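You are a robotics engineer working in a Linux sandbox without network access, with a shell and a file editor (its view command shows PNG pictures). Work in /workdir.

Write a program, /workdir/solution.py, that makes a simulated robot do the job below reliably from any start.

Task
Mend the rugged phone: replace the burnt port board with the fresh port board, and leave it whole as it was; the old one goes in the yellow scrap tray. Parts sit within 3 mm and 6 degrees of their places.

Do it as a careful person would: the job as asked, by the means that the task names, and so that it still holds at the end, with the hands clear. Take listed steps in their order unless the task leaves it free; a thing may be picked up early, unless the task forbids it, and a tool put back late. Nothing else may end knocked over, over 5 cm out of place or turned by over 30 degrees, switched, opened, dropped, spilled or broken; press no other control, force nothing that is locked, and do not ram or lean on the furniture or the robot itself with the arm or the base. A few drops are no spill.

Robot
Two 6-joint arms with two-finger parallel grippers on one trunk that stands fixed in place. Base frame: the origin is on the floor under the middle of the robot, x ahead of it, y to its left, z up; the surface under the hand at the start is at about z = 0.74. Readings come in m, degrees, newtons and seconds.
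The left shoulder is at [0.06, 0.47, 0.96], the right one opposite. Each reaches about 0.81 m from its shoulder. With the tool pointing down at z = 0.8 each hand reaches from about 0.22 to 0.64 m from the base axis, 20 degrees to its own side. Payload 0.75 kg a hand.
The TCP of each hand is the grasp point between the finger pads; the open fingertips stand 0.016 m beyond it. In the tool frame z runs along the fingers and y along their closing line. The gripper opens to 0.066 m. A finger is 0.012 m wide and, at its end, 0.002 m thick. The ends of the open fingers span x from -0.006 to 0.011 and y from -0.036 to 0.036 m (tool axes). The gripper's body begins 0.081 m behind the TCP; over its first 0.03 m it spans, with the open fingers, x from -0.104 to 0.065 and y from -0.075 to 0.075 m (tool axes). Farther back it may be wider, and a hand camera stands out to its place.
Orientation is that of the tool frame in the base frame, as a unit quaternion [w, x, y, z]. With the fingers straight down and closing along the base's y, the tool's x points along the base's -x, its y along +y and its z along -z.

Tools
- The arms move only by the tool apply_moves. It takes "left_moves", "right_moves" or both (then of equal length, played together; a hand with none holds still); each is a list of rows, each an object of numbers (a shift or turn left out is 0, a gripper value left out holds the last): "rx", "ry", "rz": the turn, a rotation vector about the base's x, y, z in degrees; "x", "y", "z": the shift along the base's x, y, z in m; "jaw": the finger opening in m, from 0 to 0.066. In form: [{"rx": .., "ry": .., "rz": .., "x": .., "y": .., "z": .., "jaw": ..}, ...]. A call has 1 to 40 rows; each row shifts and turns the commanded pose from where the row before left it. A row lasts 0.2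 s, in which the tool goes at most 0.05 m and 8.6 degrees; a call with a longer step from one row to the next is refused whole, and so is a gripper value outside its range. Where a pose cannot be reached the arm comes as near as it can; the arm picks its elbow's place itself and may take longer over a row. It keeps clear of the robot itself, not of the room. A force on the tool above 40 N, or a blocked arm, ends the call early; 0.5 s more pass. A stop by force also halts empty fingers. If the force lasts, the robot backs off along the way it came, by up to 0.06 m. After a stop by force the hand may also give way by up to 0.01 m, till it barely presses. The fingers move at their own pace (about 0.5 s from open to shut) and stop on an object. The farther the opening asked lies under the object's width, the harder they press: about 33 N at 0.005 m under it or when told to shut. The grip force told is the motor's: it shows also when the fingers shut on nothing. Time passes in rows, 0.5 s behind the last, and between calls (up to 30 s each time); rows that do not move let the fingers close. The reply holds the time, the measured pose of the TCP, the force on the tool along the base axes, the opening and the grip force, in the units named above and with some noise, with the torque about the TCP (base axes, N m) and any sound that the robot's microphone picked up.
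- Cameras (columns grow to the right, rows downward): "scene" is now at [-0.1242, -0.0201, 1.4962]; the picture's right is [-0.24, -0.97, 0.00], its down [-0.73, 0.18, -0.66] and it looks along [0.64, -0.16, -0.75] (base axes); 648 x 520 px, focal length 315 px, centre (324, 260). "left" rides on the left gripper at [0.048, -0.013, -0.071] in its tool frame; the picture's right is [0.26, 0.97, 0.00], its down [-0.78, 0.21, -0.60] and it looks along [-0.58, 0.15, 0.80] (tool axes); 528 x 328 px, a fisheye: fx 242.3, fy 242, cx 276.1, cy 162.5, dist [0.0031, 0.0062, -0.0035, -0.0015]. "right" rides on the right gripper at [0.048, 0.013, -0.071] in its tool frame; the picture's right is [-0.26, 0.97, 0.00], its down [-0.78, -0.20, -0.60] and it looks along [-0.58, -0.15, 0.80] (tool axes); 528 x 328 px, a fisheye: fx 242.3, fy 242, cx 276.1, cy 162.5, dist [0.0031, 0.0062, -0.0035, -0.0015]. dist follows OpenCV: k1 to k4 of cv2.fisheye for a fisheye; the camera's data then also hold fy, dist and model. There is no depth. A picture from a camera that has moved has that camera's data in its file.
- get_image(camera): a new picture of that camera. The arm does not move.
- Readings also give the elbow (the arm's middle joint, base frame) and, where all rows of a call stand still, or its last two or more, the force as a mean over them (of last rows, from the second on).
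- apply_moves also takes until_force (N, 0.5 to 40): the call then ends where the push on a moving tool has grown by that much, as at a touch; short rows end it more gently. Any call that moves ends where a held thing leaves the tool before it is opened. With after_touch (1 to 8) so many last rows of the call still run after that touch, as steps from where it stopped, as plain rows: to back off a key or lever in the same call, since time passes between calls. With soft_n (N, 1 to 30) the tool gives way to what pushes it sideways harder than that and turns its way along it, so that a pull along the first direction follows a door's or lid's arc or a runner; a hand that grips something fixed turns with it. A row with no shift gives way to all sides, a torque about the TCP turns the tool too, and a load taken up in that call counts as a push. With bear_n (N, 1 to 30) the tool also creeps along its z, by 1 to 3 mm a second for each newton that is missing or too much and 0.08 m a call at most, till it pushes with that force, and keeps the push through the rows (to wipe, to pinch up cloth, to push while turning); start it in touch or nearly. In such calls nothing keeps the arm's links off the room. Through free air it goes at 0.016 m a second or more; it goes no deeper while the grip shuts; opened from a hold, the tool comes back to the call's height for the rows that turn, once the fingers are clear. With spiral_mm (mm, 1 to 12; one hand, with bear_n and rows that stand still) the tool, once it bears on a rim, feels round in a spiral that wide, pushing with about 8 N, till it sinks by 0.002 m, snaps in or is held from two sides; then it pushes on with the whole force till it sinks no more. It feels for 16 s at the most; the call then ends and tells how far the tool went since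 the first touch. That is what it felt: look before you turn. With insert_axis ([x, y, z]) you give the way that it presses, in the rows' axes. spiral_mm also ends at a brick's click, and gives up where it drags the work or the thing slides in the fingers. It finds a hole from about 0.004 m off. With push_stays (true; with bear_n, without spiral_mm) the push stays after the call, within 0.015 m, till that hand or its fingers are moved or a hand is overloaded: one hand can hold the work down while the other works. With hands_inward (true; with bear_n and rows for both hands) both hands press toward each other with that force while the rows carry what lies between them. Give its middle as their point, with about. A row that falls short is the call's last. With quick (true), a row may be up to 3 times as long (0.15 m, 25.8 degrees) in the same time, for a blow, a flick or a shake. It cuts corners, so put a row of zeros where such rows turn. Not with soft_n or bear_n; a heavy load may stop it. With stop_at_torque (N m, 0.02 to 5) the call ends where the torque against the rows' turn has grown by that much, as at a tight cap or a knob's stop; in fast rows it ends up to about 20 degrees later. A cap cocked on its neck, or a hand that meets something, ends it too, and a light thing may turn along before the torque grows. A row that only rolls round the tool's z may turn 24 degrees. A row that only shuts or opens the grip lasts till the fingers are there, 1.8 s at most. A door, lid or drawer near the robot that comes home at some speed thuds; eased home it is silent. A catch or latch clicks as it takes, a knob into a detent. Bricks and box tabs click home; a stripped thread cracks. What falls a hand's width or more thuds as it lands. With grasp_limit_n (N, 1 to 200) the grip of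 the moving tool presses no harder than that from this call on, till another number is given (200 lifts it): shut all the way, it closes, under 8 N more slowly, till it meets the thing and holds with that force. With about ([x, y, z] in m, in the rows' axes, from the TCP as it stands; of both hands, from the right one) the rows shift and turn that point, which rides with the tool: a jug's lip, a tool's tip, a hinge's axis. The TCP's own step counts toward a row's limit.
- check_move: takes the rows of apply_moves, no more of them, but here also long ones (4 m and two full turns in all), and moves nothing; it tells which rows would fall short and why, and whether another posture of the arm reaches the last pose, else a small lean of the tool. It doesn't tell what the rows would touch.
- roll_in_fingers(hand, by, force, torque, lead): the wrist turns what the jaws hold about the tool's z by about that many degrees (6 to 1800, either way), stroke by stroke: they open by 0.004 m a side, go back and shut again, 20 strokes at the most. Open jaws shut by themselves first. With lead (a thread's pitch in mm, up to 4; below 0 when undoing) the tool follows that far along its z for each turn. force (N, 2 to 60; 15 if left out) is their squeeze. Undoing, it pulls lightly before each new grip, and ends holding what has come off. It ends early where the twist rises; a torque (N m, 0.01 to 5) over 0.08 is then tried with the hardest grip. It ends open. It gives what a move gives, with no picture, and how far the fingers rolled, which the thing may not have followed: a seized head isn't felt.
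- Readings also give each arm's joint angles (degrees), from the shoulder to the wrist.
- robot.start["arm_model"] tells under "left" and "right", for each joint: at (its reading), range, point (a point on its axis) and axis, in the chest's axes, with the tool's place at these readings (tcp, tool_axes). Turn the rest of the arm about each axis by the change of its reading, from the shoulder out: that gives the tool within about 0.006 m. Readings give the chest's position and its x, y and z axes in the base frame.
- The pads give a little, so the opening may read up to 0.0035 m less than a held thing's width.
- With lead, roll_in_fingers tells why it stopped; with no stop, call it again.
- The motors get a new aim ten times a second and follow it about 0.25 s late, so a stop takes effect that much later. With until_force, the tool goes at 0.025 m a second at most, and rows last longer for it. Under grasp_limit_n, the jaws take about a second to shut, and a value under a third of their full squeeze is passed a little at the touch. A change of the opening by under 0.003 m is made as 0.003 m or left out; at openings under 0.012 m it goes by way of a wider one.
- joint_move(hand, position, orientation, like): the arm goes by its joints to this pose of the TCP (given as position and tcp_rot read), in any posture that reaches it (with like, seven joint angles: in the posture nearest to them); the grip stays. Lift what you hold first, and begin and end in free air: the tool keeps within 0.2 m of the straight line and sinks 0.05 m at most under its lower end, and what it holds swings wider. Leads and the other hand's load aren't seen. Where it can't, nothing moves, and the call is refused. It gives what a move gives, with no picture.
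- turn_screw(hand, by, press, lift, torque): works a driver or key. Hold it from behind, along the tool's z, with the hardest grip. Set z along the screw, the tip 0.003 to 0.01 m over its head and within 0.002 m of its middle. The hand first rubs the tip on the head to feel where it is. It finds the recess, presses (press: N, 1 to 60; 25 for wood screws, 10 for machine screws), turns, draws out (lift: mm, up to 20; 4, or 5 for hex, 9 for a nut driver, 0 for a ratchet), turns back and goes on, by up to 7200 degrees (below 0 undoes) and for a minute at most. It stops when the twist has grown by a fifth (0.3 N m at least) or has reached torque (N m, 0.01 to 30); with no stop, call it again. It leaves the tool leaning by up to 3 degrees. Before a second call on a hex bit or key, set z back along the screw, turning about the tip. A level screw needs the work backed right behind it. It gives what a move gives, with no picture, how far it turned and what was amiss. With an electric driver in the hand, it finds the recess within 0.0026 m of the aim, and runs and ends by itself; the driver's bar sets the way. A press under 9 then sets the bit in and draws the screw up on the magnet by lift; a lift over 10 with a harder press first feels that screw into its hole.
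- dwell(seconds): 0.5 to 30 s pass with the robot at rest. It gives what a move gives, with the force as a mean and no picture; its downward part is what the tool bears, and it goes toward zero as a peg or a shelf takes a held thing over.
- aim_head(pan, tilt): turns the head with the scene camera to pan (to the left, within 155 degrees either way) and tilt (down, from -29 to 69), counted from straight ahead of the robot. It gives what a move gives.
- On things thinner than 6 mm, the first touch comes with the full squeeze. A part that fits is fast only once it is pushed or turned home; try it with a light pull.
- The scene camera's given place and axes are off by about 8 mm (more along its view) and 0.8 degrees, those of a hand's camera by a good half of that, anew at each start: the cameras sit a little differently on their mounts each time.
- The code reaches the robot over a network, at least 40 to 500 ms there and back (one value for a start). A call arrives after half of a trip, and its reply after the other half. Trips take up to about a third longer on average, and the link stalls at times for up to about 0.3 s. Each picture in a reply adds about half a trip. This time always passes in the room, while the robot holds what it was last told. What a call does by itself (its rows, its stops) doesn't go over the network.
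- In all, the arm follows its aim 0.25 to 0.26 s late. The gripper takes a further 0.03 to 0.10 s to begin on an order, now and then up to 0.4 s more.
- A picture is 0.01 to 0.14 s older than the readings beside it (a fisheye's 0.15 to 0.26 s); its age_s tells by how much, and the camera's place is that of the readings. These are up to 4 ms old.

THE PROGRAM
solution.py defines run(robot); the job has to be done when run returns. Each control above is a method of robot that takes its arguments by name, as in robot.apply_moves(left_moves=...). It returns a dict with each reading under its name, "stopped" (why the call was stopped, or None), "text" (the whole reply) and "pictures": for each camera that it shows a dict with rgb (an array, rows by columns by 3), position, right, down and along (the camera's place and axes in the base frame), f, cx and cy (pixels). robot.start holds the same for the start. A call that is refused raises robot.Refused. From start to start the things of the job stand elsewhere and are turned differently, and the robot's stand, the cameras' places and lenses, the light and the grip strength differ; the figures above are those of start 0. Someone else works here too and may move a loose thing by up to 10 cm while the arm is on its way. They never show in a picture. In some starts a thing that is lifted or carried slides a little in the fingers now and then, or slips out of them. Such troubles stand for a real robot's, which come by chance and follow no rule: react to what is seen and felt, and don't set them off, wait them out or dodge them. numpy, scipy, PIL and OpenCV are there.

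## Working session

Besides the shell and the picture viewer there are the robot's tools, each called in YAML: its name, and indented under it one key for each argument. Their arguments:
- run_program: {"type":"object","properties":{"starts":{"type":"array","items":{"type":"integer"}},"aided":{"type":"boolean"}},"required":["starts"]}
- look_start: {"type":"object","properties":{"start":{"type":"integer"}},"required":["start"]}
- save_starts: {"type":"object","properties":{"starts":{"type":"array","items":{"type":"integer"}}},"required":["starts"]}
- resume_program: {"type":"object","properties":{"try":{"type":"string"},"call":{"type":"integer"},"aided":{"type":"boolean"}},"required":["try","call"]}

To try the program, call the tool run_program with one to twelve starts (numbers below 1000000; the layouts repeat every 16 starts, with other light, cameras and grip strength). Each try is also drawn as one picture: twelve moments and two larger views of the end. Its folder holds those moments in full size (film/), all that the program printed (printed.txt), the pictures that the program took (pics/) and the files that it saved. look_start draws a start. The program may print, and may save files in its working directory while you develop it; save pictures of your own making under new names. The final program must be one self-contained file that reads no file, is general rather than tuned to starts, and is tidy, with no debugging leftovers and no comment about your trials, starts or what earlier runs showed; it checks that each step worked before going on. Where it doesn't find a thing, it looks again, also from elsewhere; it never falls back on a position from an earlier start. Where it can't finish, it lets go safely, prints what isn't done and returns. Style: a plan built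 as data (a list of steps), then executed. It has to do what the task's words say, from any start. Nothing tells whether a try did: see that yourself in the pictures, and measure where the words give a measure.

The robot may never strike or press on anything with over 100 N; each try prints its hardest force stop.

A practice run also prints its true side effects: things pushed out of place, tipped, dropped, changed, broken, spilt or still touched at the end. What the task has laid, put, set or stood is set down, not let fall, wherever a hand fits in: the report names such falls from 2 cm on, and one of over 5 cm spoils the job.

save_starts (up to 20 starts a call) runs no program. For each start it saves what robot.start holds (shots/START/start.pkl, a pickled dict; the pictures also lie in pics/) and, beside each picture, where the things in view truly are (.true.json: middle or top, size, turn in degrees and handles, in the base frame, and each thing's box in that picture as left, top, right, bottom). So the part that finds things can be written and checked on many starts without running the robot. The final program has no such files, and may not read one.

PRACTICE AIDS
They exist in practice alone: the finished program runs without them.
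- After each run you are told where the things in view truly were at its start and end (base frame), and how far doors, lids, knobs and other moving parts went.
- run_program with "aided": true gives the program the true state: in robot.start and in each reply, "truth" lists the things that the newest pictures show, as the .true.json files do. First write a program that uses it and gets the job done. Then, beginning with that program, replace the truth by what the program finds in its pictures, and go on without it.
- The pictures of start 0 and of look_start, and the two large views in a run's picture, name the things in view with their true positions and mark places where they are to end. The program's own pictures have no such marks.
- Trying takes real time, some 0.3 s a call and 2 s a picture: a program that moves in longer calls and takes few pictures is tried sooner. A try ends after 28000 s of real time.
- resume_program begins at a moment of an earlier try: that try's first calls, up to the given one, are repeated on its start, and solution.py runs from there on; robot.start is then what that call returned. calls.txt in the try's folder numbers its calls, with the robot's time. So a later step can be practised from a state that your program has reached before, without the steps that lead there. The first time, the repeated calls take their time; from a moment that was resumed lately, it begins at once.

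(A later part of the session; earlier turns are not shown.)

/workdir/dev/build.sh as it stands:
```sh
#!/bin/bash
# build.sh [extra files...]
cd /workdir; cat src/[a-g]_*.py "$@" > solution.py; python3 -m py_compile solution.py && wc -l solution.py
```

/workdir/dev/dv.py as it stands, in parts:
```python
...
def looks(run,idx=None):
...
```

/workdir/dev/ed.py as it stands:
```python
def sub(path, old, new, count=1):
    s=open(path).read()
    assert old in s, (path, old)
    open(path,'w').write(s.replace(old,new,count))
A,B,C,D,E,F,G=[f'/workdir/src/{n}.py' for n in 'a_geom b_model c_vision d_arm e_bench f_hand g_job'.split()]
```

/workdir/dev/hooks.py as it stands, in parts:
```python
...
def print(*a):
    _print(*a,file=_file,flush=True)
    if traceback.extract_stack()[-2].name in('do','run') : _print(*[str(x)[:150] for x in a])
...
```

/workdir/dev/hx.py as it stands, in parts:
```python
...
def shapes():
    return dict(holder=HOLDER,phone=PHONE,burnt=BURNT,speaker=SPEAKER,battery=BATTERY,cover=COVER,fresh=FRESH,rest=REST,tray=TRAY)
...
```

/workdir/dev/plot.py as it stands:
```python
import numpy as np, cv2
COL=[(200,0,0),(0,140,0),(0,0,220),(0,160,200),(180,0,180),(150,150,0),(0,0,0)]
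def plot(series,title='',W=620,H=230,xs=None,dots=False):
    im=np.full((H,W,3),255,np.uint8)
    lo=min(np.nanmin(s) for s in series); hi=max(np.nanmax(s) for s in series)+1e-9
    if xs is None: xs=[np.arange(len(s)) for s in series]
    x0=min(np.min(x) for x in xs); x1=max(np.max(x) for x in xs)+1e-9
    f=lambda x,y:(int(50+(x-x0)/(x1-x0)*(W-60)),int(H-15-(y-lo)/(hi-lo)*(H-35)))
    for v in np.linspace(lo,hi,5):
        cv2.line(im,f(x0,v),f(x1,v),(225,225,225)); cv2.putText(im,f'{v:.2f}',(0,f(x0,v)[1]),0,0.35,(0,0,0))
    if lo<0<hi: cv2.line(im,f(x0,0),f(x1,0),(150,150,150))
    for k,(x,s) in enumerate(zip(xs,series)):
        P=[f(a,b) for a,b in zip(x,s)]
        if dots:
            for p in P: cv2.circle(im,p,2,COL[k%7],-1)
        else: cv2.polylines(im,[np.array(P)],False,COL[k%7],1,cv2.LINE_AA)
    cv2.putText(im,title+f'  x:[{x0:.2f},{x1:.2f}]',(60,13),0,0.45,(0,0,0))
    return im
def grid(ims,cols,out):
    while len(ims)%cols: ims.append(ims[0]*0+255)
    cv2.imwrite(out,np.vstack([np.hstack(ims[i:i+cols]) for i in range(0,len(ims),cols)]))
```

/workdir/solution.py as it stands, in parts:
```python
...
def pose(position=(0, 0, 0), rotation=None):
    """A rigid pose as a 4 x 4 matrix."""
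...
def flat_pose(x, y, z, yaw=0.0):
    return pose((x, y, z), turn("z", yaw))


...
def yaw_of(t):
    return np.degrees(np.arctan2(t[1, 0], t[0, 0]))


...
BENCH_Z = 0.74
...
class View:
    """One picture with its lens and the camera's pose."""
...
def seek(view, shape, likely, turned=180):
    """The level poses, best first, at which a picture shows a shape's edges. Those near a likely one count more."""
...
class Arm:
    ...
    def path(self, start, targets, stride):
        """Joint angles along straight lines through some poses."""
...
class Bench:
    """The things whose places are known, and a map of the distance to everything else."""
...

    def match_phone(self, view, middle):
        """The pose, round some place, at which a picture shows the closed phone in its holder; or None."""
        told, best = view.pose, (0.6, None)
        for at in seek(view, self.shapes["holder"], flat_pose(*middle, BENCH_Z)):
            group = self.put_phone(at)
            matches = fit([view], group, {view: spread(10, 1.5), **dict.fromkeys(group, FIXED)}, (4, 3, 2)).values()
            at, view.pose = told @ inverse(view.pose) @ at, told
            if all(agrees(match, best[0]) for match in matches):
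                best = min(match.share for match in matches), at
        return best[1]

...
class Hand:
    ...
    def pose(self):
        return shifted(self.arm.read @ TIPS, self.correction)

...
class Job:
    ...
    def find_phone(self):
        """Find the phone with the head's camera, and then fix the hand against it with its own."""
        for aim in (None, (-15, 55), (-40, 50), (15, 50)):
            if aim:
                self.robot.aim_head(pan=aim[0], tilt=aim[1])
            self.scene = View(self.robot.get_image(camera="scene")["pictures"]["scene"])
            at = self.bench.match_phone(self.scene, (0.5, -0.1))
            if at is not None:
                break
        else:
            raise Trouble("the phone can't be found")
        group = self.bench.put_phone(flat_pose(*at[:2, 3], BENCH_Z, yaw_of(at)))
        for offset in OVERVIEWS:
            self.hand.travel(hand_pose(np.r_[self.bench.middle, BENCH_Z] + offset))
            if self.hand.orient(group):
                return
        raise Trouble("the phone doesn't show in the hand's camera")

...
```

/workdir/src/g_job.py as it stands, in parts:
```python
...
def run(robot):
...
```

```bash
cd /workdir && python3 - <<'E'
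exec(open('dev/ed.py').read())
sub(G,'at = self.bench.match_phone(self.scene, (0.5, -0.1))','at = self.bench.match_phone(self.scene)')
sub(E,'''    def match_phone(self, view, middle):
        """The pose, round some place, at which a picture shows the closed phone in its holder; or None."""
        told, best = view.pose, (0.6, None)
        for at in seek(view, self.shapes["holder"], flat_pose(*middle, BENCH_Z)):''','''    def match_phone(self, view):
        """The pose at which a picture shows the closed phone in its holder; or None."""
        told, best = view.pose, (0.6, None)
        looked_at = told[:3, 3] + told[:3, 2] * (BENCH_Z - told[2, 3]) / told[2, 2]
        for at in seek(view, self.shapes["holder"], pose(looked_at)):''')
E
dev/build.sh; ls shots | tr '\n' ' '; cat > /tmp/t.py <<'E'
import sys,pickle,glob,json,time
sys.path.insert(0,'/workdir')
from solution import *
for d in sorted(glob.glob('/workdir/shots/*'),key=lambda p:int(p.split('/')[-1]))[:20]:
    s=pickle.load(open(d+'/start.pkl','rb')); v=View(s['pictures']['scene']); b=Bench(); t=time.time()
    told=v.pose; la=told[:3, 3] + told[:3, 2] * (BENCH_Z - told[2, 3]) / told[2, 2]
    at=b.match_phone(v); print(d.split('/')[-1], la.round(2), None if at is None else (at[:3,3].round(3), round(yaw_of(at),1)), round(time.time()-t,1))
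E
python3 /tmp/t.py | head -30
```

```text
1489 solution.py
0 1 10 11 12 13 14 15 2 3 4 5 6 7 8 9 0 [ 0.52 -0.18  0.74] (array([ 0.49 , -0.13 ,  0.735]), np.float64(-0.0)) 1.6
1 [ 0.22 -0.19  0.74] (array([ 0.51 , -0.145,  0.736]), np.float64(0.2)) 1.6
2 [ 0.33 -0.01  0.74] (array([ 0.509, -0.132,  0.76 ]), np.float64(0.0)) 1.6
3 [ 0.52 -0.46  0.74] (array([ 0.559, -0.18 ,  0.731]), np.float64(0.3)) 1.6
4 [ 0.28 -0.02  0.74] (array([ 0.5  , -0.127,  0.75 ]), np.float64(0.2)) 1.6
5 [ 0.34 -0.32  0.74] (array([ 0.5  , -0.138,  0.737]), np.float64(-0.2)) 1.6
6 [ 0.49 -0.35  0.74] (array([ 0.522, -0.126,  0.752]), np.float64(0.1)) 1.6
7 [ 0.3  -0.15  0.74] (array([ 0.513, -0.138,  0.762]), np.float64(-0.5)) 1.6
8 [ 0.18 -0.2   0.74] (array([ 0.498, -0.115,  0.747]), np.float64(0.0)) 1.6
9 [ 0.73 -0.22  0.74] (array([ 0.487, -0.122,  0.745]), np.float64(0.1)) 1.6
10 [ 0.33 -0.26  0.74] (array([ 0.501, -0.125,  0.736]), np.float64(0.5)) 1.6
11 [ 0.2  -0.23  0.74] (array([ 0.498, -0.14 ,  0.752]), np.float64(0.3)) 1.6
12 [ 0.49 -0.01  0.74] (array([ 0.494, -0.14 ,  0.724]), np.float64(0.3)) 1.6
13 [ 0.41 -0.23  0.74] (array([ 0.505, -0.191,  0.747]), np.float64(-0.2)) 1.6
14 [ 0.5  -0.34  0.74] (array([ 0.512, -0.147,  0.731]), np.float64(0.1)) 1.6
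15 [ 0.34 -0.27  0.74] (array([ 0.518, -0.127,  0.735]), np.float64(0.2)) 1.6
```

run_program:
  starts: [64,65,66,67,68,69,70,71,72,73,74,75]

```text
start 64: the program ran to its end; ended at 422 s after 295 calls; force stops 0; side effects: none; picture: runs/050_start64/film.png
truly, at the start (base frame, m): fresh port board middle [0.36, -0.071, 0.756], turned -150.0 degrees; orange back cover middle [0.5, -0.116, 0.768], turned 180.0 degrees; yellow scrap tray top [0.35, -0.205, 0.744], turned -180.0 degrees; leaflet middle [0.529, -0.468, 0.873], turned 174.0 degrees; board rest middle [0.36, -0.071, 0.746], turned -150.0 degrees; rugged phone middle [0.5, -0.135, 0.759], turned 180.0 degrees; yellow scrap tray middle [0.35, -0.205, 0.752], turned -180.0 degrees
truly, at the end (base frame, m): fresh port board middle [0.5, -0.074, 0.761], turned 180.0 degrees; orange back cover middle [0.5, -0.116, 0.768], turned 180.0 degrees; burnt port board middle [0.348, -0.206, 0.748], turned 179.0 degrees; yellow scrap tray top [0.35, -0.205, 0.744], turned -180.0 degrees; board rest middle [0.36, -0.071, 0.746], turned -150.0 degrees; yellow scrap tray middle [0.35, -0.205, 0.752], turned -180.0 degrees; rugged phone middle [0.5, -0.135, 0.759], turned 180.0 degrees; leaflet middle [0.529, -0.468, 0.873], turned 174.0 degrees
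The phone is mended, and the burnt board lies in the tray.

start 65: the program ran to its end; ended at 429 s after 327 calls; force stops 0; side effects: none; picture: runs/050_start65/film.png
truly, at the start (base frame, m): fresh port board middle [0.348, -0.057, 0.756], turned 169.0 degrees; orange back cover middle [0.5, -0.116, 0.768], turned 180.0 degrees; yellow scrap tray top [0.37, -0.181, 0.744], turned 174.0 degrees; leaflet middle [0.505, -0.464, 0.873], turned -175.0 degrees; yellow scrap tray middle [0.37, -0.181, 0.752], turned 174.0 degrees; rugged phone middle [0.5, -0.135, 0.759], turned 180.0 degrees; board rest middle [0.348, -0.057, 0.746], turned 169.0 degrees
truly, at the end (base frame, m): fresh port board middle [0.5, -0.073, 0.761], turned -180.0 degrees; orange back cover middle [0.5, -0.116, 0.768], turned -180.0 degrees; burnt port board middle [0.37, -0.179, 0.748], turned 174.0 degrees; yellow scrap tray top [0.37, -0.181, 0.744], turned 174.0 degrees; board rest middle [0.348, -0.057, 0.746], turned 169.0 degrees; yellow scrap tray middle [0.37, -0.181, 0.752], turned 174.0 degrees; rugged phone middle [0.5, -0.135, 0.759], turned -180.0 degrees; leaflet middle [0.505, -0.464, 0.873], turned -175.0 degrees
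The phone is mended, and the burnt board lies in the tray.

start 66: the program ran to its end; ended at 504 s after 324 calls; force stops 0; side effects: none; picture: runs/050_start66/film.png
truly, at the start (base frame, m): fresh port board middle [0.354, -0.047, 0.756], turned -153.0 degrees; orange back cover middle [0.5, -0.116, 0.768], turned -180.0 degrees; yellow scrap tray top [0.357, -0.163, 0.744], turned -176.0 degrees; yellow scrap tray middle [0.357, -0.163, 0.752], turned -176.0 degrees; board rest middle [0.354, -0.047, 0.746], turned -153.0 degrees; rugged phone middle [0.5, -0.135, 0.759], turned -180.0 degrees; leaflet middle [0.527, -0.493, 0.873], turned -174.0 degrees
truly, at the end (base frame, m): fresh port board middle [0.499, -0.073, 0.761], turned -180.0 degrees; orange back cover middle [0.5, -0.116, 0.768], turned -180.0 degrees; burnt port board middle [0.356, -0.163, 0.748], turned -177.0 degrees; yellow scrap tray top [0.357, -0.164, 0.744], turned -177.0 degrees; yellow scrap tray middle [0.357, -0.164, 0.752], turned -177.0 degrees; board rest middle [0.354, -0.047, 0.746], turned -153.0 degrees; rugged phone middle [0.5, -0.135, 0.759], turned -180.0 degrees; leaflet middle [0.527, -0.493, 0.873], turned -174.0 degrees
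The phone is mended, and the burnt board lies in the tray.

start 67: the program ran to its end; ended at 558 s after 334 calls; force stops 0; side effects: none; picture: runs/050_start67/film.png
truly, at the start (base frame, m): fresh port board middle [0.418, -0.067, 0.756], turned 163.0 degrees; orange back cover middle [0.55, -0.166, 0.768], turned 180.0 degrees; yellow scrap tray top [0.4, -0.255, 0.744], turned -180.0 degrees; board rest middle [0.418, -0.067, 0.746], turned 163.0 degrees; yellow scrap tray middle [0.4, -0.255, 0.752], turned -180.0 degrees; rugged phone middle [0.55, -0.185, 0.759], turned 180.0 degrees; leaflet middle [0.571, -0.526, 0.873], turned -172.0 degrees
truly, at the end (base frame, m): fresh port board middle [0.55, -0.123, 0.761], turned 180.0 degrees; orange back cover middle [0.55, -0.166, 0.768], turned -180.0 degrees; burnt port board middle [0.399, -0.256, 0.748], turned 180.0 degrees; yellow scrap tray top [0.4, -0.255, 0.744], turned 180.0 degrees; yellow scrap tray middle [0.4, -0.255, 0.752], turned 180.0 degrees; board rest middle [0.418, -0.067, 0.746], turned 163.0 degrees; rugged phone middle [0.55, -0.185, 0.759], turned -180.0 degrees; leaflet middle [0.571, -0.526, 0.873], turned -172.0 degrees
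The phone is mended, and the burnt board lies in the tray.

start 68: the program ran to its end; ended at 465 s after 341 calls; force stops 0; side effects: none; picture: runs/050_start68/film.png
truly, at the start (base frame, m): fresh port board middle [0.337, -0.024, 0.756], turned 173.0 degrees; orange back cover middle [0.5, -0.116, 0.768], turned 180.0 degrees; yellow scrap tray top [0.35, -0.205, 0.744], turned -180.0 degrees; leaflet middle [0.515, -0.484, 0.873], turned 176.0 degrees; board rest middle [0.337, -0.024, 0.746], turned 173.0 degrees; yellow scrap tray middle [0.35, -0.205, 0.752], turned -180.0 degrees; rugged phone middle [0.5, -0.135, 0.759], turned 180.0 degrees
truly, at the end (base frame, m): fresh port board middle [0.501, -0.073, 0.761], turned -180.0 degrees; orange back cover middle [0.5, -0.115, 0.768], turned 180.0 degrees; burnt port board middle [0.348, -0.202, 0.748], turned 180.0 degrees; yellow scrap tray top [0.35, -0.205, 0.744], turned -180.0 degrees; yellow scrap tray middle [0.35, -0.205, 0.752], turned -180.0 degrees; board rest middle [0.337, -0.024, 0.746], turned 173.0 degrees; rugged phone middle [0.5, -0.135, 0.759], turned -180.0 degrees; leaflet middle [0.515, -0.484, 0.873], turned 176.0 degrees
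put the speaker back: the speaker isn't where it was
The phone is mended, and the burnt board lies in the tray.

start 69: the program ran to its end; ended at 410 s after 318 calls; force stops 0; side effects: none; picture: runs/050_start69/film.png
truly, at the start (base frame, m): fresh port board middle [0.331, -0.048, 0.756], turned -148.0 degrees; orange back cover middle [0.5, -0.116, 0.768], turned 180.0 degrees; yellow scrap tray top [0.35, -0.205, 0.744], turned -180.0 degrees; leaflet middle [0.522, -0.489, 0.873], turned -179.0 degrees; yellow scrap tray middle [0.35, -0.205, 0.752], turned -180.0 degrees; board rest middle [0.331, -0.048, 0.746], turned -148.0 degrees; rugged phone middle [0.5, -0.135, 0.759], turned 180.0 degrees
truly, at the end (base frame, m): fresh port board middle [0.5, -0.073, 0.761], turned 179.0 degrees; orange back cover middle [0.5, -0.116, 0.768], turned 180.0 degrees; burnt port board middle [0.35, -0.206, 0.748], turned 180.0 degrees; yellow scrap tray top [0.35, -0.208, 0.744], turned 180.0 degrees; board rest middle [0.331, -0.048, 0.746], turned -148.0 degrees; yellow scrap tray middle [0.35, -0.208, 0.752], turned 180.0 degrees; rugged phone middle [0.5, -0.135, 0.759], turned -180.0 degrees; leaflet middle [0.522, -0.489, 0.873], turned -179.0 degrees
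put the speaker back: the speaker isn't where it was
The phone is mended, and the burnt board lies in the tray.

start 70: the program ran to its end; ended at 452 s after 302 calls; force stops 0; side effects: none; picture: runs/050_start70/film.png
truly, at the start (base frame, m): fresh port board middle [0.357, -0.029, 0.756], turned -152.0 degrees; orange back cover middle [0.5, -0.116, 0.768], turned 180.0 degrees; yellow scrap tray top [0.35, -0.205, 0.744], turned -180.0 degrees; leaflet middle [0.492, -0.447, 0.873], turned -180.0 degrees; board rest middle [0.357, -0.029, 0.746], turned -152.0 degrees; yellow scrap tray middle [0.35, -0.205, 0.752], turned -180.0 degrees; rugged phone middle [0.5, -0.135, 0.759], turned 180.0 degrees
truly, at the end (base frame, m): fresh port board middle [0.499, -0.073, 0.761], turned 180.0 degrees; orange back cover middle [0.5, -0.116, 0.768], turned 180.0 degrees; burnt port board middle [0.349, -0.208, 0.748], turned 180.0 degrees; yellow scrap tray top [0.35, -0.205, 0.744], turned -180.0 degrees; yellow scrap tray middle [0.35, -0.205, 0.752], turned -180.0 degrees; board rest middle [0.357, -0.029, 0.746], turned -152.0 degrees; rugged phone middle [0.5, -0.135, 0.759], turned -180.0 degrees; leaflet middle [0.492, -0.447, 0.873], turned -180.0 degrees
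The phone is mended, and the burnt board lies in the tray.

start 71: the program ran to its end; ended at 459 s after 306 calls; force stops 0; side effects: none; picture: runs/050_start71/film.png
truly, at the start (base frame, m): fresh port board middle [0.329, -0.042, 0.756], turned -175.0 degrees; orange back cover middle [0.5, -0.116, 0.768], turned 180.0 degrees; yellow scrap tray top [0.35, -0.205, 0.744], turned -180.0 degrees; leaflet middle [0.536, -0.478, 0.873], turned 173.0 degrees; yellow scrap tray middle [0.35, -0.205, 0.752], turned -180.0 degrees; board rest middle [0.329, -0.042, 0.746], turned -175.0 degrees; rugged phone middle [0.5, -0.135, 0.759], turned 180.0 degrees
truly, at the end (base frame, m): fresh port board middle [0.5, -0.073, 0.761], turned -180.0 degrees; orange back cover middle [0.5, -0.116, 0.768], turned -180.0 degrees; burnt port board middle [0.348, -0.205, 0.748], turned 179.0 degrees; yellow scrap tray top [0.35, -0.205, 0.744], turned 180.0 degrees; board rest middle [0.329, -0.042, 0.746], turned -175.0 degrees; yellow scrap tray middle [0.35, -0.205, 0.752], turned 180.0 degrees; rugged phone middle [0.5, -0.135, 0.759], turned -180.0 degrees; leaflet middle [0.536, -0.478, 0.873], turned 173.0 degrees
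take the battery out: the battery slipped out of the fingers
The phone is mended, and the burnt board lies in the tray.

start 72: the program ran to its end; ended at 427 s after 301 calls; force stops 0; side effects: none; picture: runs/050_start72/film.png
truly, at the start (base frame, m): fresh port board middle [0.374, -0.074, 0.756], turned -177.0 degrees; orange back cover middle [0.5, -0.116, 0.768], turned 180.0 degrees; yellow scrap tray top [0.35, -0.205, 0.744], turned -180.0 degrees; yellow scrap tray middle [0.35, -0.205, 0.752], turned -180.0 degrees; board rest middle [0.374, -0.074, 0.746], turned -177.0 degrees; rugged phone middle [0.5, -0.135, 0.759], turned 180.0 degrees; leaflet middle [0.497, -0.483, 0.873], turned 176.0 degrees
truly, at the end (base frame, m): fresh port board middle [0.5, -0.073, 0.761], turned -179.0 degrees; orange back cover middle [0.5, -0.116, 0.768], turned -180.0 degrees; burnt port board middle [0.348, -0.208, 0.748], turned 179.0 degrees; yellow scrap tray top [0.35, -0.207, 0.744], turned 179.0 degrees; board rest middle [0.374, -0.074, 0.746], turned -177.0 degrees; yellow scrap tray middle [0.35, -0.207, 0.752], turned 179.0 degrees; rugged phone middle [0.5, -0.135, 0.759], turned -180.0 degrees; leaflet middle [0.497, -0.483, 0.873], turned 176.0 degrees
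The phone is mended, and the burnt board lies in the tray.

start 73: the program ran to its end; ended at 392 s after 305 calls; force stops 0; side effects: none; picture: runs/050_start73/film.png
truly, at the start (base frame, m): fresh port board middle [0.345, -0.08, 0.756], turned 170.0 degrees; orange back cover middle [0.5, -0.116, 0.768], turned 180.0 degrees; yellow scrap tray top [0.35, -0.205, 0.744], turned -180.0 degrees; leaflet middle [0.543, -0.436, 0.873], turned 162.0 degrees; yellow scrap tray middle [0.35, -0.205, 0.752], turned -180.0 degrees; rugged phone middle [0.5, -0.135, 0.759], turned 180.0 degrees; board rest middle [0.345, -0.08, 0.746], turned 170.0 degrees
truly, at the end (base frame, m): fresh port board middle [0.5, -0.072, 0.761], turned -180.0 degrees; orange back cover middle [0.5, -0.115, 0.768], turned 180.0 degrees; burnt port board middle [0.349, -0.205, 0.748], turned 180.0 degrees; yellow scrap tray top [0.35, -0.205, 0.744], turned -180.0 degrees; board rest middle [0.345, -0.08, 0.746], turned 170.0 degrees; yellow scrap tray middle [0.35, -0.205, 0.752], turned -180.0 degrees; rugged phone middle [0.5, -0.135, 0.759], turned 180.0 degrees; leaflet middle [0.543, -0.436, 0.873], turned 162.0 degrees
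The phone is mended, and the burnt board lies in the tray.

start 74: the program ran to its end; ended at 444 s after 301 calls; force stops 0; side effects: none; picture: runs/050_start74/film.png
truly, at the start (base frame, m): fresh port board middle [0.32, -0.049, 0.756], turned 169.0 degrees; orange back cover middle [0.5, -0.116, 0.768], turned 180.0 degrees; yellow scrap tray top [0.374, -0.181, 0.744], turned 112.0 degrees; board rest middle [0.32, -0.049, 0.746], turned 169.0 degrees; leaflet middle [0.511, -0.468, 0.873], turned 178.0 degrees; yellow scrap tray middle [0.374, -0.181, 0.752], turned 112.0 degrees; rugged phone middle [0.5, -0.135, 0.759], turned 180.0 degrees
truly, at the end (base frame, m): fresh port board middle [0.5, -0.074, 0.761], turned -180.0 degrees; orange back cover middle [0.5, -0.116, 0.768], turned -180.0 degrees; burnt port board middle [0.377, -0.181, 0.748], turned 112.0 degrees; yellow scrap tray top [0.374, -0.181, 0.744], turned 112.0 degrees; board rest middle [0.32, -0.049, 0.746], turned 169.0 degrees; yellow scrap tray middle [0.374, -0.181, 0.752], turned 112.0 degrees; rugged phone middle [0.5, -0.135, 0.759], turned -180.0 degrees; leaflet middle [0.511, -0.468, 0.873], turned 178.0 degrees
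The phone is mended, and the burnt board lies in the tray.

start 75: the program ran to its end; ended at 506 s after 292 calls; force stops 0; side effects: none; picture: runs/050_start75/film.png
truly, at the start (base frame, m): fresh port board middle [0.323, -0.102, 0.756], turned 168.0 degrees; orange back cover middle [0.5, -0.116, 0.768], turned 180.0 degrees; yellow scrap tray top [0.35, -0.205, 0.744], turned -180.0 degrees; board rest middle [0.323, -0.102, 0.746], turned 168.0 degrees; leaflet middle [0.501, -0.423, 0.873], turned 165.0 degrees; rugged phone middle [0.5, -0.135, 0.759], turned 180.0 degrees; yellow scrap tray middle [0.35, -0.205, 0.752], turned -180.0 degrees
truly, at the end (base frame, m): fresh port board middle [0.5, -0.073, 0.761], turned 180.0 degrees; orange back cover middle [0.5, -0.116, 0.768], turned -180.0 degrees; burnt port board middle [0.347, -0.207, 0.748], turned 180.0 degrees; yellow scrap tray top [0.35, -0.205, 0.744], turned -180.0 degrees; board rest middle [0.323, -0.102, 0.746], turned 168.0 degrees; yellow scrap tray middle [0.35, -0.205, 0.752], turned -180.0 degrees; rugged phone middle [0.5, -0.135, 0.759], turned -180.0 degrees; leaflet middle [0.501, -0.423, 0.873], turned 165.0 degrees
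The phone is mended, and the burnt board lies in the tray.
```

View /workdir/runs/050_start71/film.png

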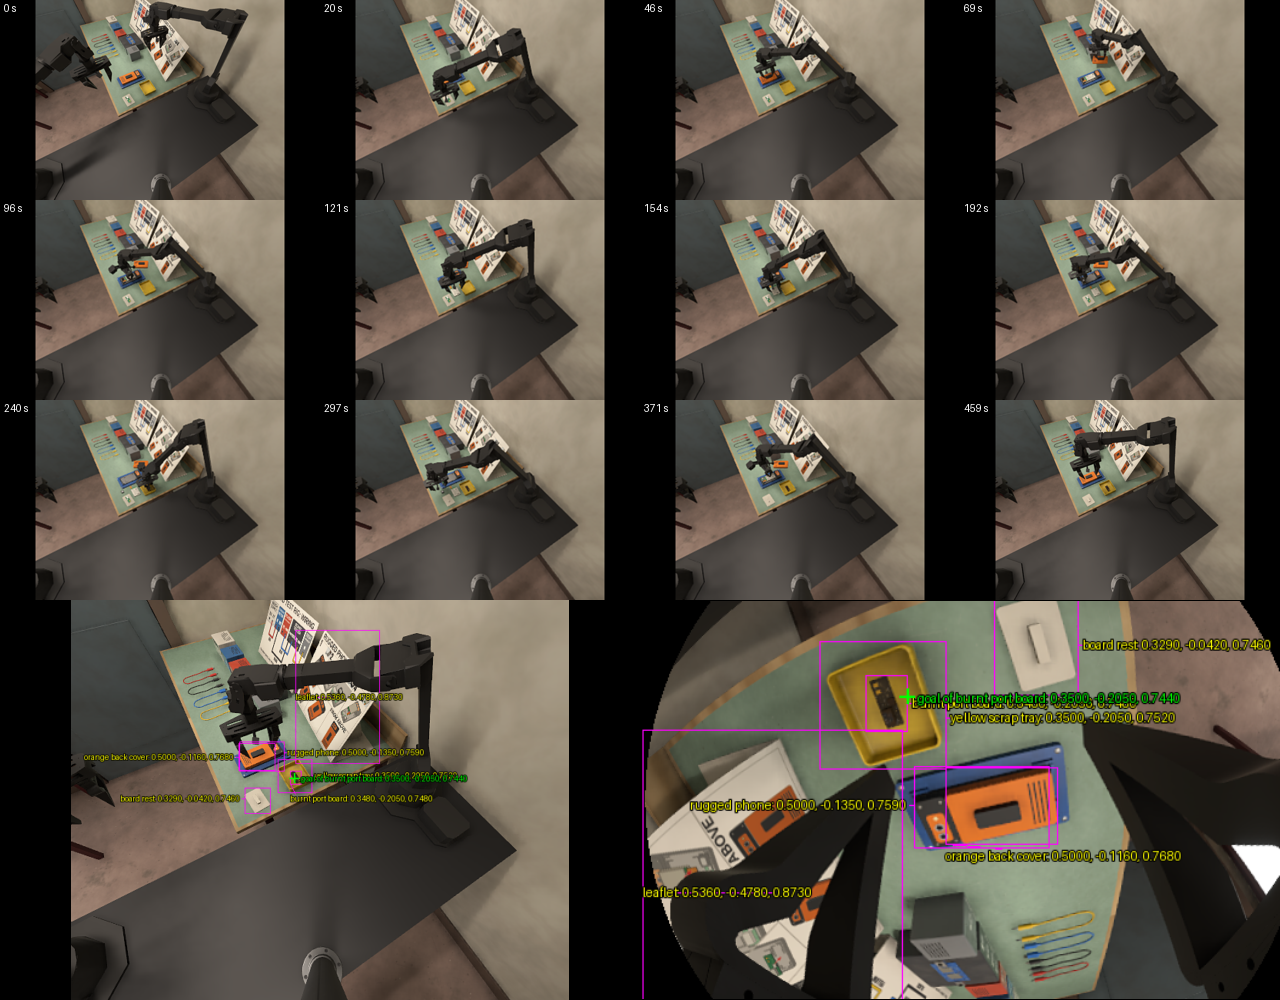

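```bash
cd /workdir && mkdir -p old/src7 && cp src/*.py old/src7/ && cp solution.py old/solution_050.py && ls runs/050_start71 && ls runs/050_start71/pics | wc -l && ls runs/050_start71/pics | tail -30 | tr '\n' ' ' && tail -42 runs/050_start71/calls.txt | cut -c1-110
```

```text
calls.txt
film
film.png
pics
printed.txt
solution.py
212
295_right.json 295_right.png 298_right.json 298_right.png 300_right.json 300_right.png 301_right.json 301_right.png 304_right.json 304_right.png 312_right.json 312_right.png 314_right.json 314_right.png 317_right.json 317_right.png 320_right.json 320_right.png 324_right.json 324_right.png 329_right.json 329_right.png 334_right.json 334_right.png 337_right.json 337_right.png 340_right.json 340_right.png 342_right.json 342_right.png 265 394.8 s apply_moves
266 396.1 s apply_moves
267 397.8 s apply_moves
268 399.3 s apply_moves
269 400.9 s apply_moves
270 402.3 s apply_moves
271 403.4 s apply_moves
272 403.7 s get_image
273 406.1 s apply_moves
274 406.4 s get_image
275 409.0 s apply_moves
276 412.1 s apply_moves
277 412.4 s get_image
278 415.0 s apply_moves
279 415.2 s get_image
280 417.3 s apply_moves
281 419.0 s apply_moves
282 420.6 s apply_moves
283 420.9 s get_image
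284 422.5 s apply_moves
285 424.3 s apply_moves
286 425.8 s apply_moves
287 427.4 s apply_moves
288 427.6 s get_image
289 429.4 s apply_moves
290 431.4 s apply_moves
291 433.6 s apply_moves
292 435.6 s apply_moves
293 435.8 s get_image
294 438.2 s apply_moves
295 438.5 s get_image
296 440.8 s apply_moves
297 443.2 s apply_moves
298 443.4 s get_image
299 446.0 s apply_moves
300 446.3 s get_image
301 450.2 s apply_moves
302 452.0 s apply_moves
303 453.0 s joint_move
304 454.9 s apply_moves
305 456.5 s apply_moves
306 459.2 s apply_moves
```

```bash
cd /workdir && cat > dev/inside.py <<'E'
"""Tile the last picture of the open phone (the battery's check) of each try of a run."""
import sys,glob,json,numpy as np,cv2
tiles=[]
for d in sorted(glob.glob(f'/workdir/runs/{sys.argv[1]}_start*'),key=lambda p:int(p.split('start')[-1])):
    best=None
    for j in sorted(glob.glob(d+'/pics/*_right.json')):
        m=json.load(open(j)); m=m.get('camera',m)
        r=np.array(m['right']); p=np.array(m['position'])
        yaw=np.degrees(np.arctan2(r[1],r[0]))
        n=int(d.split('start')[-1])%16; c={3:(0.55,-0.185),13:(0.5,-0.185)}.get(n,(0.5,-0.135))
        if abs(((yaw-165)+180)%360-180)<32 and np.linalg.norm(p[:2]-c)<0.1: best=j
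    im=cv2.imread(best.replace('.json','.png')) if best else np.zeros((328,528,3),np.uint8)
    im=im[:, 60:480].copy(); cv2.putText(im,d.split('_')[-1]+' '+(best or '/').split('/')[-1][:3],(5,18),0,0.6,(0,255,255),2); tiles.append(im)
while len(tiles)%4: tiles.append(np.zeros_like(tiles[0]))
cv2.imwrite('/workdir/pics/s1.png',np.vstack([np.hstack(tiles[i:i+4]) for i in range(0,len(tiles),4)]))
E
cat runs/050_start71/pics/304_right.json | head -c 600; python3 dev/inside.py 050
```

```text
{"position": [0.5722, -0.2427, 0.8447], "right": [0.6928, 0.7176, -0.0704], "down": [0.6167, -0.539, 0.5737], "along": [0.3737, -0.4409, -0.816], "f": 242.3, "cx": 276.1, "cy": 162.5, "fy": 242.0, "dist": [0.0031, 0.0062, -0.0035, -0.0015], "model": "fisheye", "age_s": 0.196}
```

View /workdir/pics/s1.png

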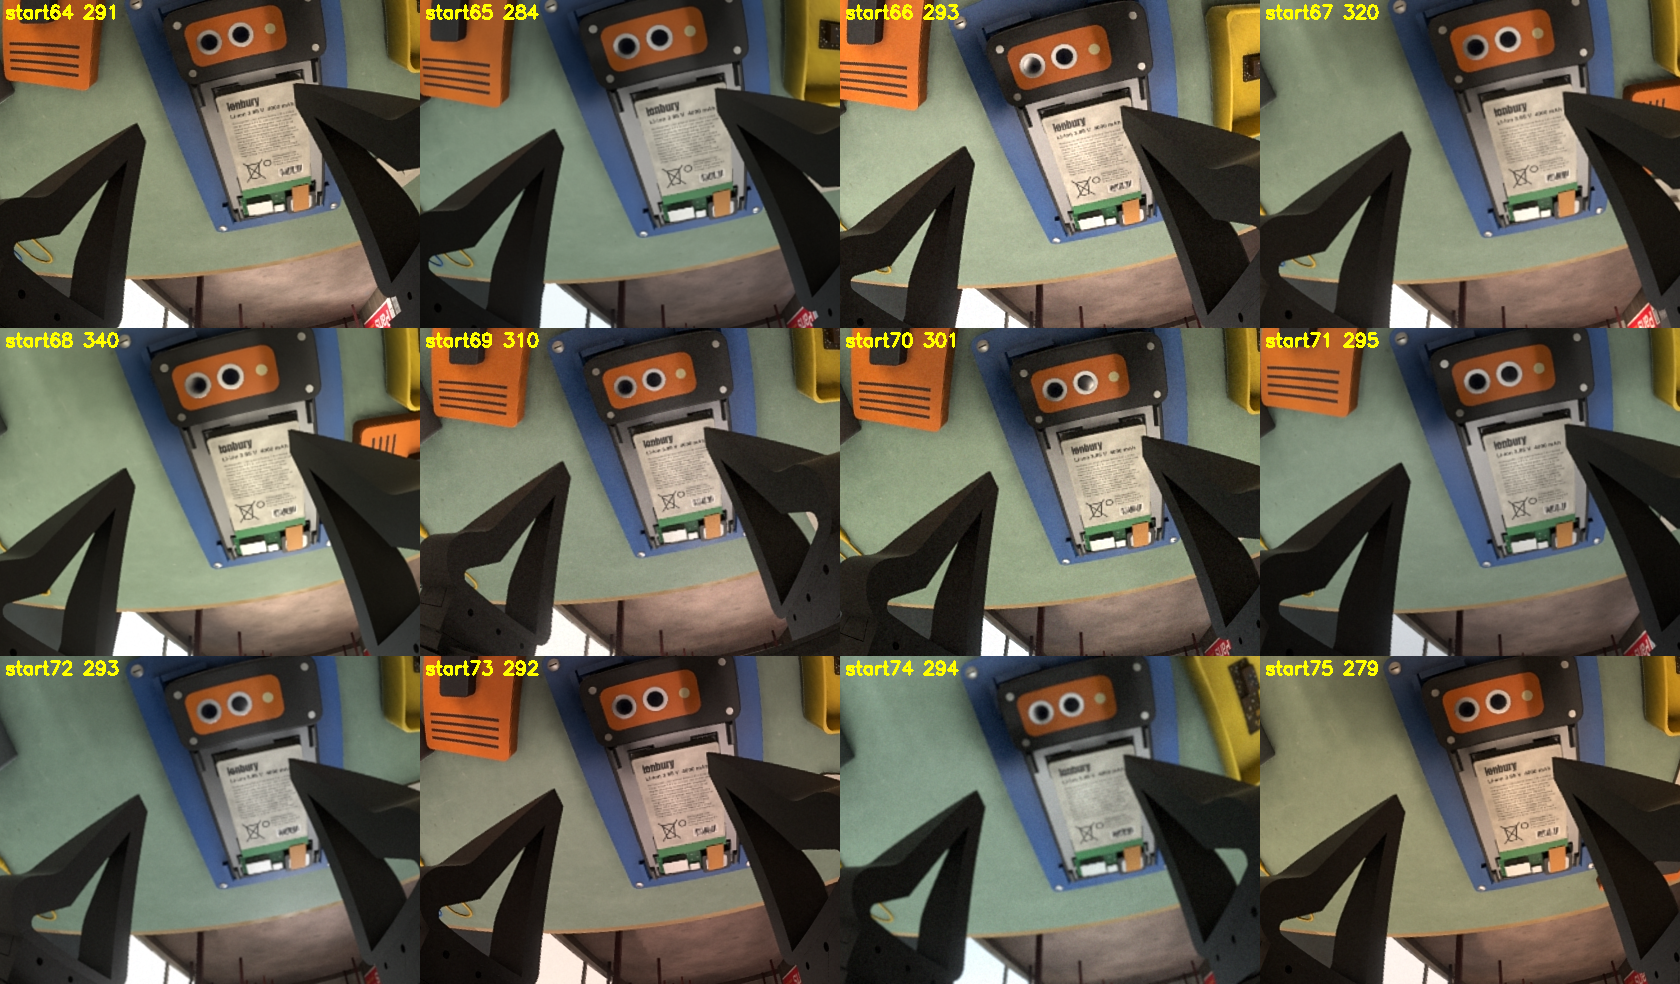

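```bash
cd /workdir && cat > dev/moved.py <<'E'
"""When do the tray, the rest and the phone truly move?"""
import sys,glob,pickle,numpy as np
for run in sys.argv[1:]:
  for d in sorted(glob.glob(f'/workdir/runs/{run}_start*')):
    try: L=pickle.load(open(d+'/looks.pkl','rb'))['looks']
    except Exception: continue
    last={}; out=[]
    for i,l in enumerate(L):
        for t in l['truth'] or []:
            if t['name'] in('yellow scrap tray','board rest','rugged phone','leaflet') and 'centre' in t:
                n=t['name']; c=np.array(t['centre'])
                if n in last and (abs(c-last[n][0]).max()>0.0015): out.append(f"{n[-5:]} L{last[n][1]}{L[last[n][1]]['tag']}->L{i}{l['tag']}({l['held']}) {((c-last[n][0])*1000).round().astype(int)}")
                if n not in last or abs(c-last[n][0]).max()>0.0015: last[n]=(c,i)
                else: last[n]=(last[n][0],i)
    print(d.split('/')[-1],'; '.join(out))
E
python3 dev/moved.py 044 048 049 | cut -c1-260
```

```text
044_start35 
044_start44 
044_start45 
044_start46 
044_start47 
044_start51 
048_start10  tray L64take->L65hold(None) [-2 -2  0]
048_start12 
048_start13  tray L137hold->L138take(battery) [-2 -2  0]
048_start14 
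048_start8 
048_start9 
049_start48 
049_start53  tray L22set_down->L23set_down(None) [ 0 -3  0]
049_start54 
049_start55 
049_start56 
049_start58 
049_start59 
049_start60 
049_start61 
049_start62 
049_start63  tray L73take->L74take(None) [ 0 -3  0]
```

```bash
cd /workdir && grep -n -B6 -A6 ' L23 ' runs/049_start53/log.txt | cut -c1-210; echo; grep -n -B12 -A8 ' L74 ' runs/049_start63/log.txt | cut -c1-210; sed -n 1,40p dev/dv.py | cut -c1-200
```

```text
74-         held [ -0.2 -12.4   1.9] at [-126.5   22.6   35.3    0.7    0.   -74.8] w 0.0473 [([0.374, -0.113, 0.791], 105.0, 1)]
75-  109 #76 L21 set_down tips [-138.7   15.6   -2.5] dc [-0.3  0.1 -0.3  0.   0.1  0.1] batt:1.00/392 hold:0.97/143 phon:0.64/548 cove:0.97/69 spea:0.74/68 burn:0.68/50 tray:0.66/104 boar:1.00/93 fres:0.67/124
76-         held [ -0.2 -12.4   1.9] at [-126.6   18.5   -4.4   -0.3    0.4  -75.3] w 0.0473 [([0.374, -0.117, 0.751], 105.0, 1)]
77-  112 #78 L22 set_down tips [-138.9   16.5   -8. ] dc [-0.1 -0.1  0.1 -0.  -0.1 -0. ] batt:1.00/392 hold:0.96/141 phon:0.67/523 cove:0.97/62 spea:0.73/75 burn:0.62/48 tray:0.67/92 boar:0.97/89 fres:0.78/122
78-         held [ -0.2 -12.4   1.9] at [-126.8   19.4   -9.9   -0.3    0.1  -75.2] w 0.0473 [([0.374, -0.116, 0.746], 105.0, 1)]
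79-         RELEASE battery [ 0.    0.    0.08 -0.17  0.26 -0.  ]
80:  116 #81 L23 set_down tips [-137.2   15.6   48.4] dc [ 0.7 -0.5  0.1 -0.2 -0.2 -0.1] hold:0.99/249 phon:0.65/823 cove:0.97/135 batt:0.96/206 spea:0.61/72 burn:0.67/64 tray:0.71/157 boar:1.00/111 fres:0.55/1
81-== take the speaker out (t=116, call 81)
82-  120 #84 L24 take tips [-14.8  60.8  51.9] dc [-1.   0.3  1.3 -0.2 -0.3  0. ] hold:0.87/315 phon:0.82/946 cove:0.99/353 spea:0.64/92 burn:0.67/66 tray:0.93/97
83-  122 #86 L25 take tips [-17.1  61.1  21.9] dc [ 0.   0.3 -0.3  0.1  0.1 -0. ] hold:0.80/291 phon:0.74/808 cove:0.97/293 batt:0.90/29 spea:0.73/92 burn:0.67/75 tray:0.89/53
84-  122 #87 L26 take tips [-17.   61.1  22. ] dc [ 0.1  0.   0.1 -0.  -0.   0. ] hold:0.80/291 phon:0.74/807 cove:0.97/293 batt:0.93/29 spea:0.74/93 burn:0.64/73 tray:0.87/53
85-  125 #89 L27 take tips [-15.9  62.   15.6] dc [-0.   0.1  0.1  0.1 -0.   0. ] hold:0.80/289 phon:0.75/795 cove:0.95/251 batt:0.91/33 spea:0.74/90 burn:0.58/73 tray:0.89/28
86-         settle H-1.1,-0.6,-3.1,0.0 -> [-0.7 -0.5 -0.5 -0.1  0.  -0. ] wind 0.4

172-         refit battery 0.35/178 [-174.6   67.3   -6.1    0.     0.  -164.6] 
173-         refit battery 0.32/173 [-175.3   66.    -3.6   -0.9   20.6 -159.2] 
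174-         refit battery 0.18/206 [-147.1   12.6  -10.     0.     0.   -91.3] 
175-      locate battery [ 334.9 -119.   740.    -0.     0.   -90.2]
176-  287 #224 L69 examine tips [-190.1    9.5   43.6] dc [-0.3  0.1  0.   0.2  0.2  0. ] hold:0.98/354 phon:0.78/967 cove:0.87/297 spea:0.81/75 burn:0.81/47 tray:0.74/139 boar:1.00/71 fres:0.68/57
177-  291 #227 L70 examine tips [-228.7   -5.1   49. ] dc [ 0.3 -0.8  0.3 -0.1 -0.1 -0. ] hold:0.99/357 phon:0.78/902 cove:0.82/303 spea:0.86/69 burn:0.92/111 tray:0.83/129 boar:1.00/34 fres:0.72/57
178-         refit battery 0.96/412 [-178.4   13.   -10.     0.     0.   -90.6] 
179-         refit_askew battery 0.96/0 [-178.4   13.   -10.     0.     0.   -90.6] [([0.322, -0.121, 0.745], 89.0, 0)]
180-  294 #230 L71 take tips [-190.7   14.2   43.9] dc [-0.4  0.7 -0.   0.   0.   0.1] hold:0.97/342 phon:0.77/967 cove:0.85/295 spea:0.81/75 burn:0.89/35 tray:0.68/133 boar:1.00/72 fres:0.68/57 batt:0.97/206
181-  297 #232 L72 take tips [-192.2   11.3    4.5] dc [-0.1 -0.2  0.1 -0.   0.1  0. ] hold:0.97/230 phon:0.77/717 cove:0.97/79 spea:0.86/69 tray:0.44/115 boar:1.00/56 fres:0.62/48 batt:0.99/206
182-         settle H2.0,1.7,0.9,0.2 H-1.5,-2.8,-1.0,0.1 -0.5,-1.2,-0.0,0.1 -> [-0.3 -1.  -0.  -0.1  0.1  0.1] wind 1.2
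183-  301 #236 L73 take tips [-190.    14.5    5.5] dc [ 0.1  0.   0.   0.  -0.  -0. ] hold:0.98/236 phon:0.79/761 cove:0.95/84 spea:0.80/70 tray:0.44/112 boar:1.00/58 fres:0.49/49 batt:1.00/206
184:  303 #238 L74 take tips [-192.3   11.7   -5.8] dc [-0.3 -0.2 -0.1 -0.   0.1 -0. ] hold:0.96/232 phon:0.77/552 cove:0.89/28 spea:0.91/79 tray:0.33/108 boar:1.00/51 fres:0.49/45 batt:1.00/206
185-         settle H2.0,1.0,0.2,-0.1 -> [-0.1 -0.7 -0.  -0.1  0.1 -0.1] wind 0.2
186-         settle H0.2,-1.0,-2.1,-0.0 -> [ 0.  -0.2  0.   0.1  0.1 -0.2] wind 0.3
187-  310 #244 L75 hold tips [-190.3   12.8   -7.4] dc [ 0.2  0.   0.1  0.  -0.1  0. ] hold:1.00/151 phon:0.79/494 cove:0.92/12 spea:0.90/80 tray:0.29/95 boar:1.00/58 fres:0.54/46 batt:0.99/189
188-  312 #246 L76 take tips [-190.3   14.8    6.1] dc [ 0.5  0.3  0.1  0.  -0.1  0.1] batt:1.00/394 hold:1.00/154 phon:0.79/717 cove:0.91/44 spea:0.76/71 tray:0.35/100 boar:1.00/64 fres:0.55/56
189-         held [ -0.1 -11.6   2.6] at [-178.6   14.6    3.5    0.3    0.1  -90.8] w 0.0471 [([0.322, -0.12, 0.759], 89.0, 0)]
190-  320 #249 L77 put_in tips [-2.1  9.2 35.2] dc [-1.5  4.4 -0.1  0.3  0.7 -0.2] batt:1.00/394 hold:0.99/136 phon:0.80/197 cove:0.97/33 boar:0.98/44
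191-         held [ -0.1 -11.6   2.6] at [-2.1 20.8 32.6  0.   0.8 -0. ] w 0.0471 [([0.498, -0.114, 0.788], 180.0, 1)]
192-  322 #251 L78 put_in tips [-1.1  6.6 12.2] dc [ 0.  -0.2 -0.1 -0.   0.  -0. ] batt:1.00/394 hold:0.98/137 phon:0.82/392 cove:1.00/16 spea:0.65/31 fres:0.98/57
import sys,pickle,glob,time; sys.path.insert(0,'/workdir/dev')
from plot import *
for f in ('a_geom','b_model','c_vision','d_arm','e_bench','f_hand'): exec(open(f'/workdir/src/{f}.py').read())
np.set_printoptions(precision=3, suppress=True, linewidth=170)
def draw(view,bodies,sc=2,crop=None,dots=True,gamma=1.0,flip=True):
    im=(255*(view.rgb[...,::-1]/255.)**gamma).astype(np.uint8)
    im=cv2.resize(im,None,fx=sc,fy=sc,interpolation=cv2.INTER_CUBIC)
    if dots:
      for b in bodies:
        e=edges_of(view,b,bodies); e.find(2); er=e.errors()
        for p,w,r in zip(e.pixels,e.weights,er):
            cv2.circle(im,tuple((((p+0.5)*sc-0.5)*16).round().astype(int)),14,(0,255,0) if w>0 and abs(r)<0.7 else (0,255,255) if w>0 and abs(r)<1.2 else (255,0,255),-1,cv2.LINE_AA,4)
    if crop is not None:
        x0,y0,x1,y1=[int(c*sc) for c in crop]; im=im[y0:y1,x0:x1]
    return np.ascontiguousarray(im[::-1,::-1]) if flip else im
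def ortho(view,T,xr,yr,z,res=0.15,gamma=1.0,step=10):
    xs=np.arange(xr[0],xr[1],res); ys=np.arange(yr[1],yr[0],-res)
    X,Y=np.meshgrid(xs,ys); P=apply(T,np.stack([X,Y,X*0+z],-1)*MM)
    im=sample(view.rgb,view.project(P),cv2.INTER_CUBIC)[...,::-1]
    im=np.ascontiguousarray((255*(im/255.)**gamma).astype(np.uint8))
    for x in range(int(np.ceil(xr[0]/step))*step,int(xr[1]),step):
        u=int(round((x-xr[0])/res)); cv2.putText(im,str(x),(u+2,12),0,0.4,(0,255,255)); cv2.line(im,(u,0),(u,8),(0,255,255))
        for y in range(int(np.ceil(yr[0]/step))*step,int(yr[1]),step):
            v=int(round((yr[1]-y)/res)); cv2.putText(im,str(y),(2,v-2),0,0.4,(0,255,255)); cv2.drawMarker(im,(u,v),(0,255,255),0,5)
    return im
def logviews(path):
    out=[]; last=None
    for tag,r,c in pickle.load(open(path,'rb')):
        if 'right_position' in r: last=r
        if 'pictures' in r and 'right' in r['pictures'] and 'right_position' not in r:
            v=View(r['pictures']['right']); v.read=last; v.tag=tag; v.truth=r.get('truth'); out.append(v)
    return out
from scipy.optimize import least_squares
def bundle(V,build,P,free,reaches=(8,5,3,2,2),verbose=True):
    """build(P,counts)-> {name:(blocks)}; each view has .scene(P)-> list of (name,pose). Fits P[free] and camera poses."""
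    for reach in reaches:
        S={n:Shape(b) for n,b in build(P).items()}
        obs=[]
        for v in V:
            names=[n for n,_ in v.scene(P)]; B=[Body(S[n],T) for n,T in v.scene(P)]
```

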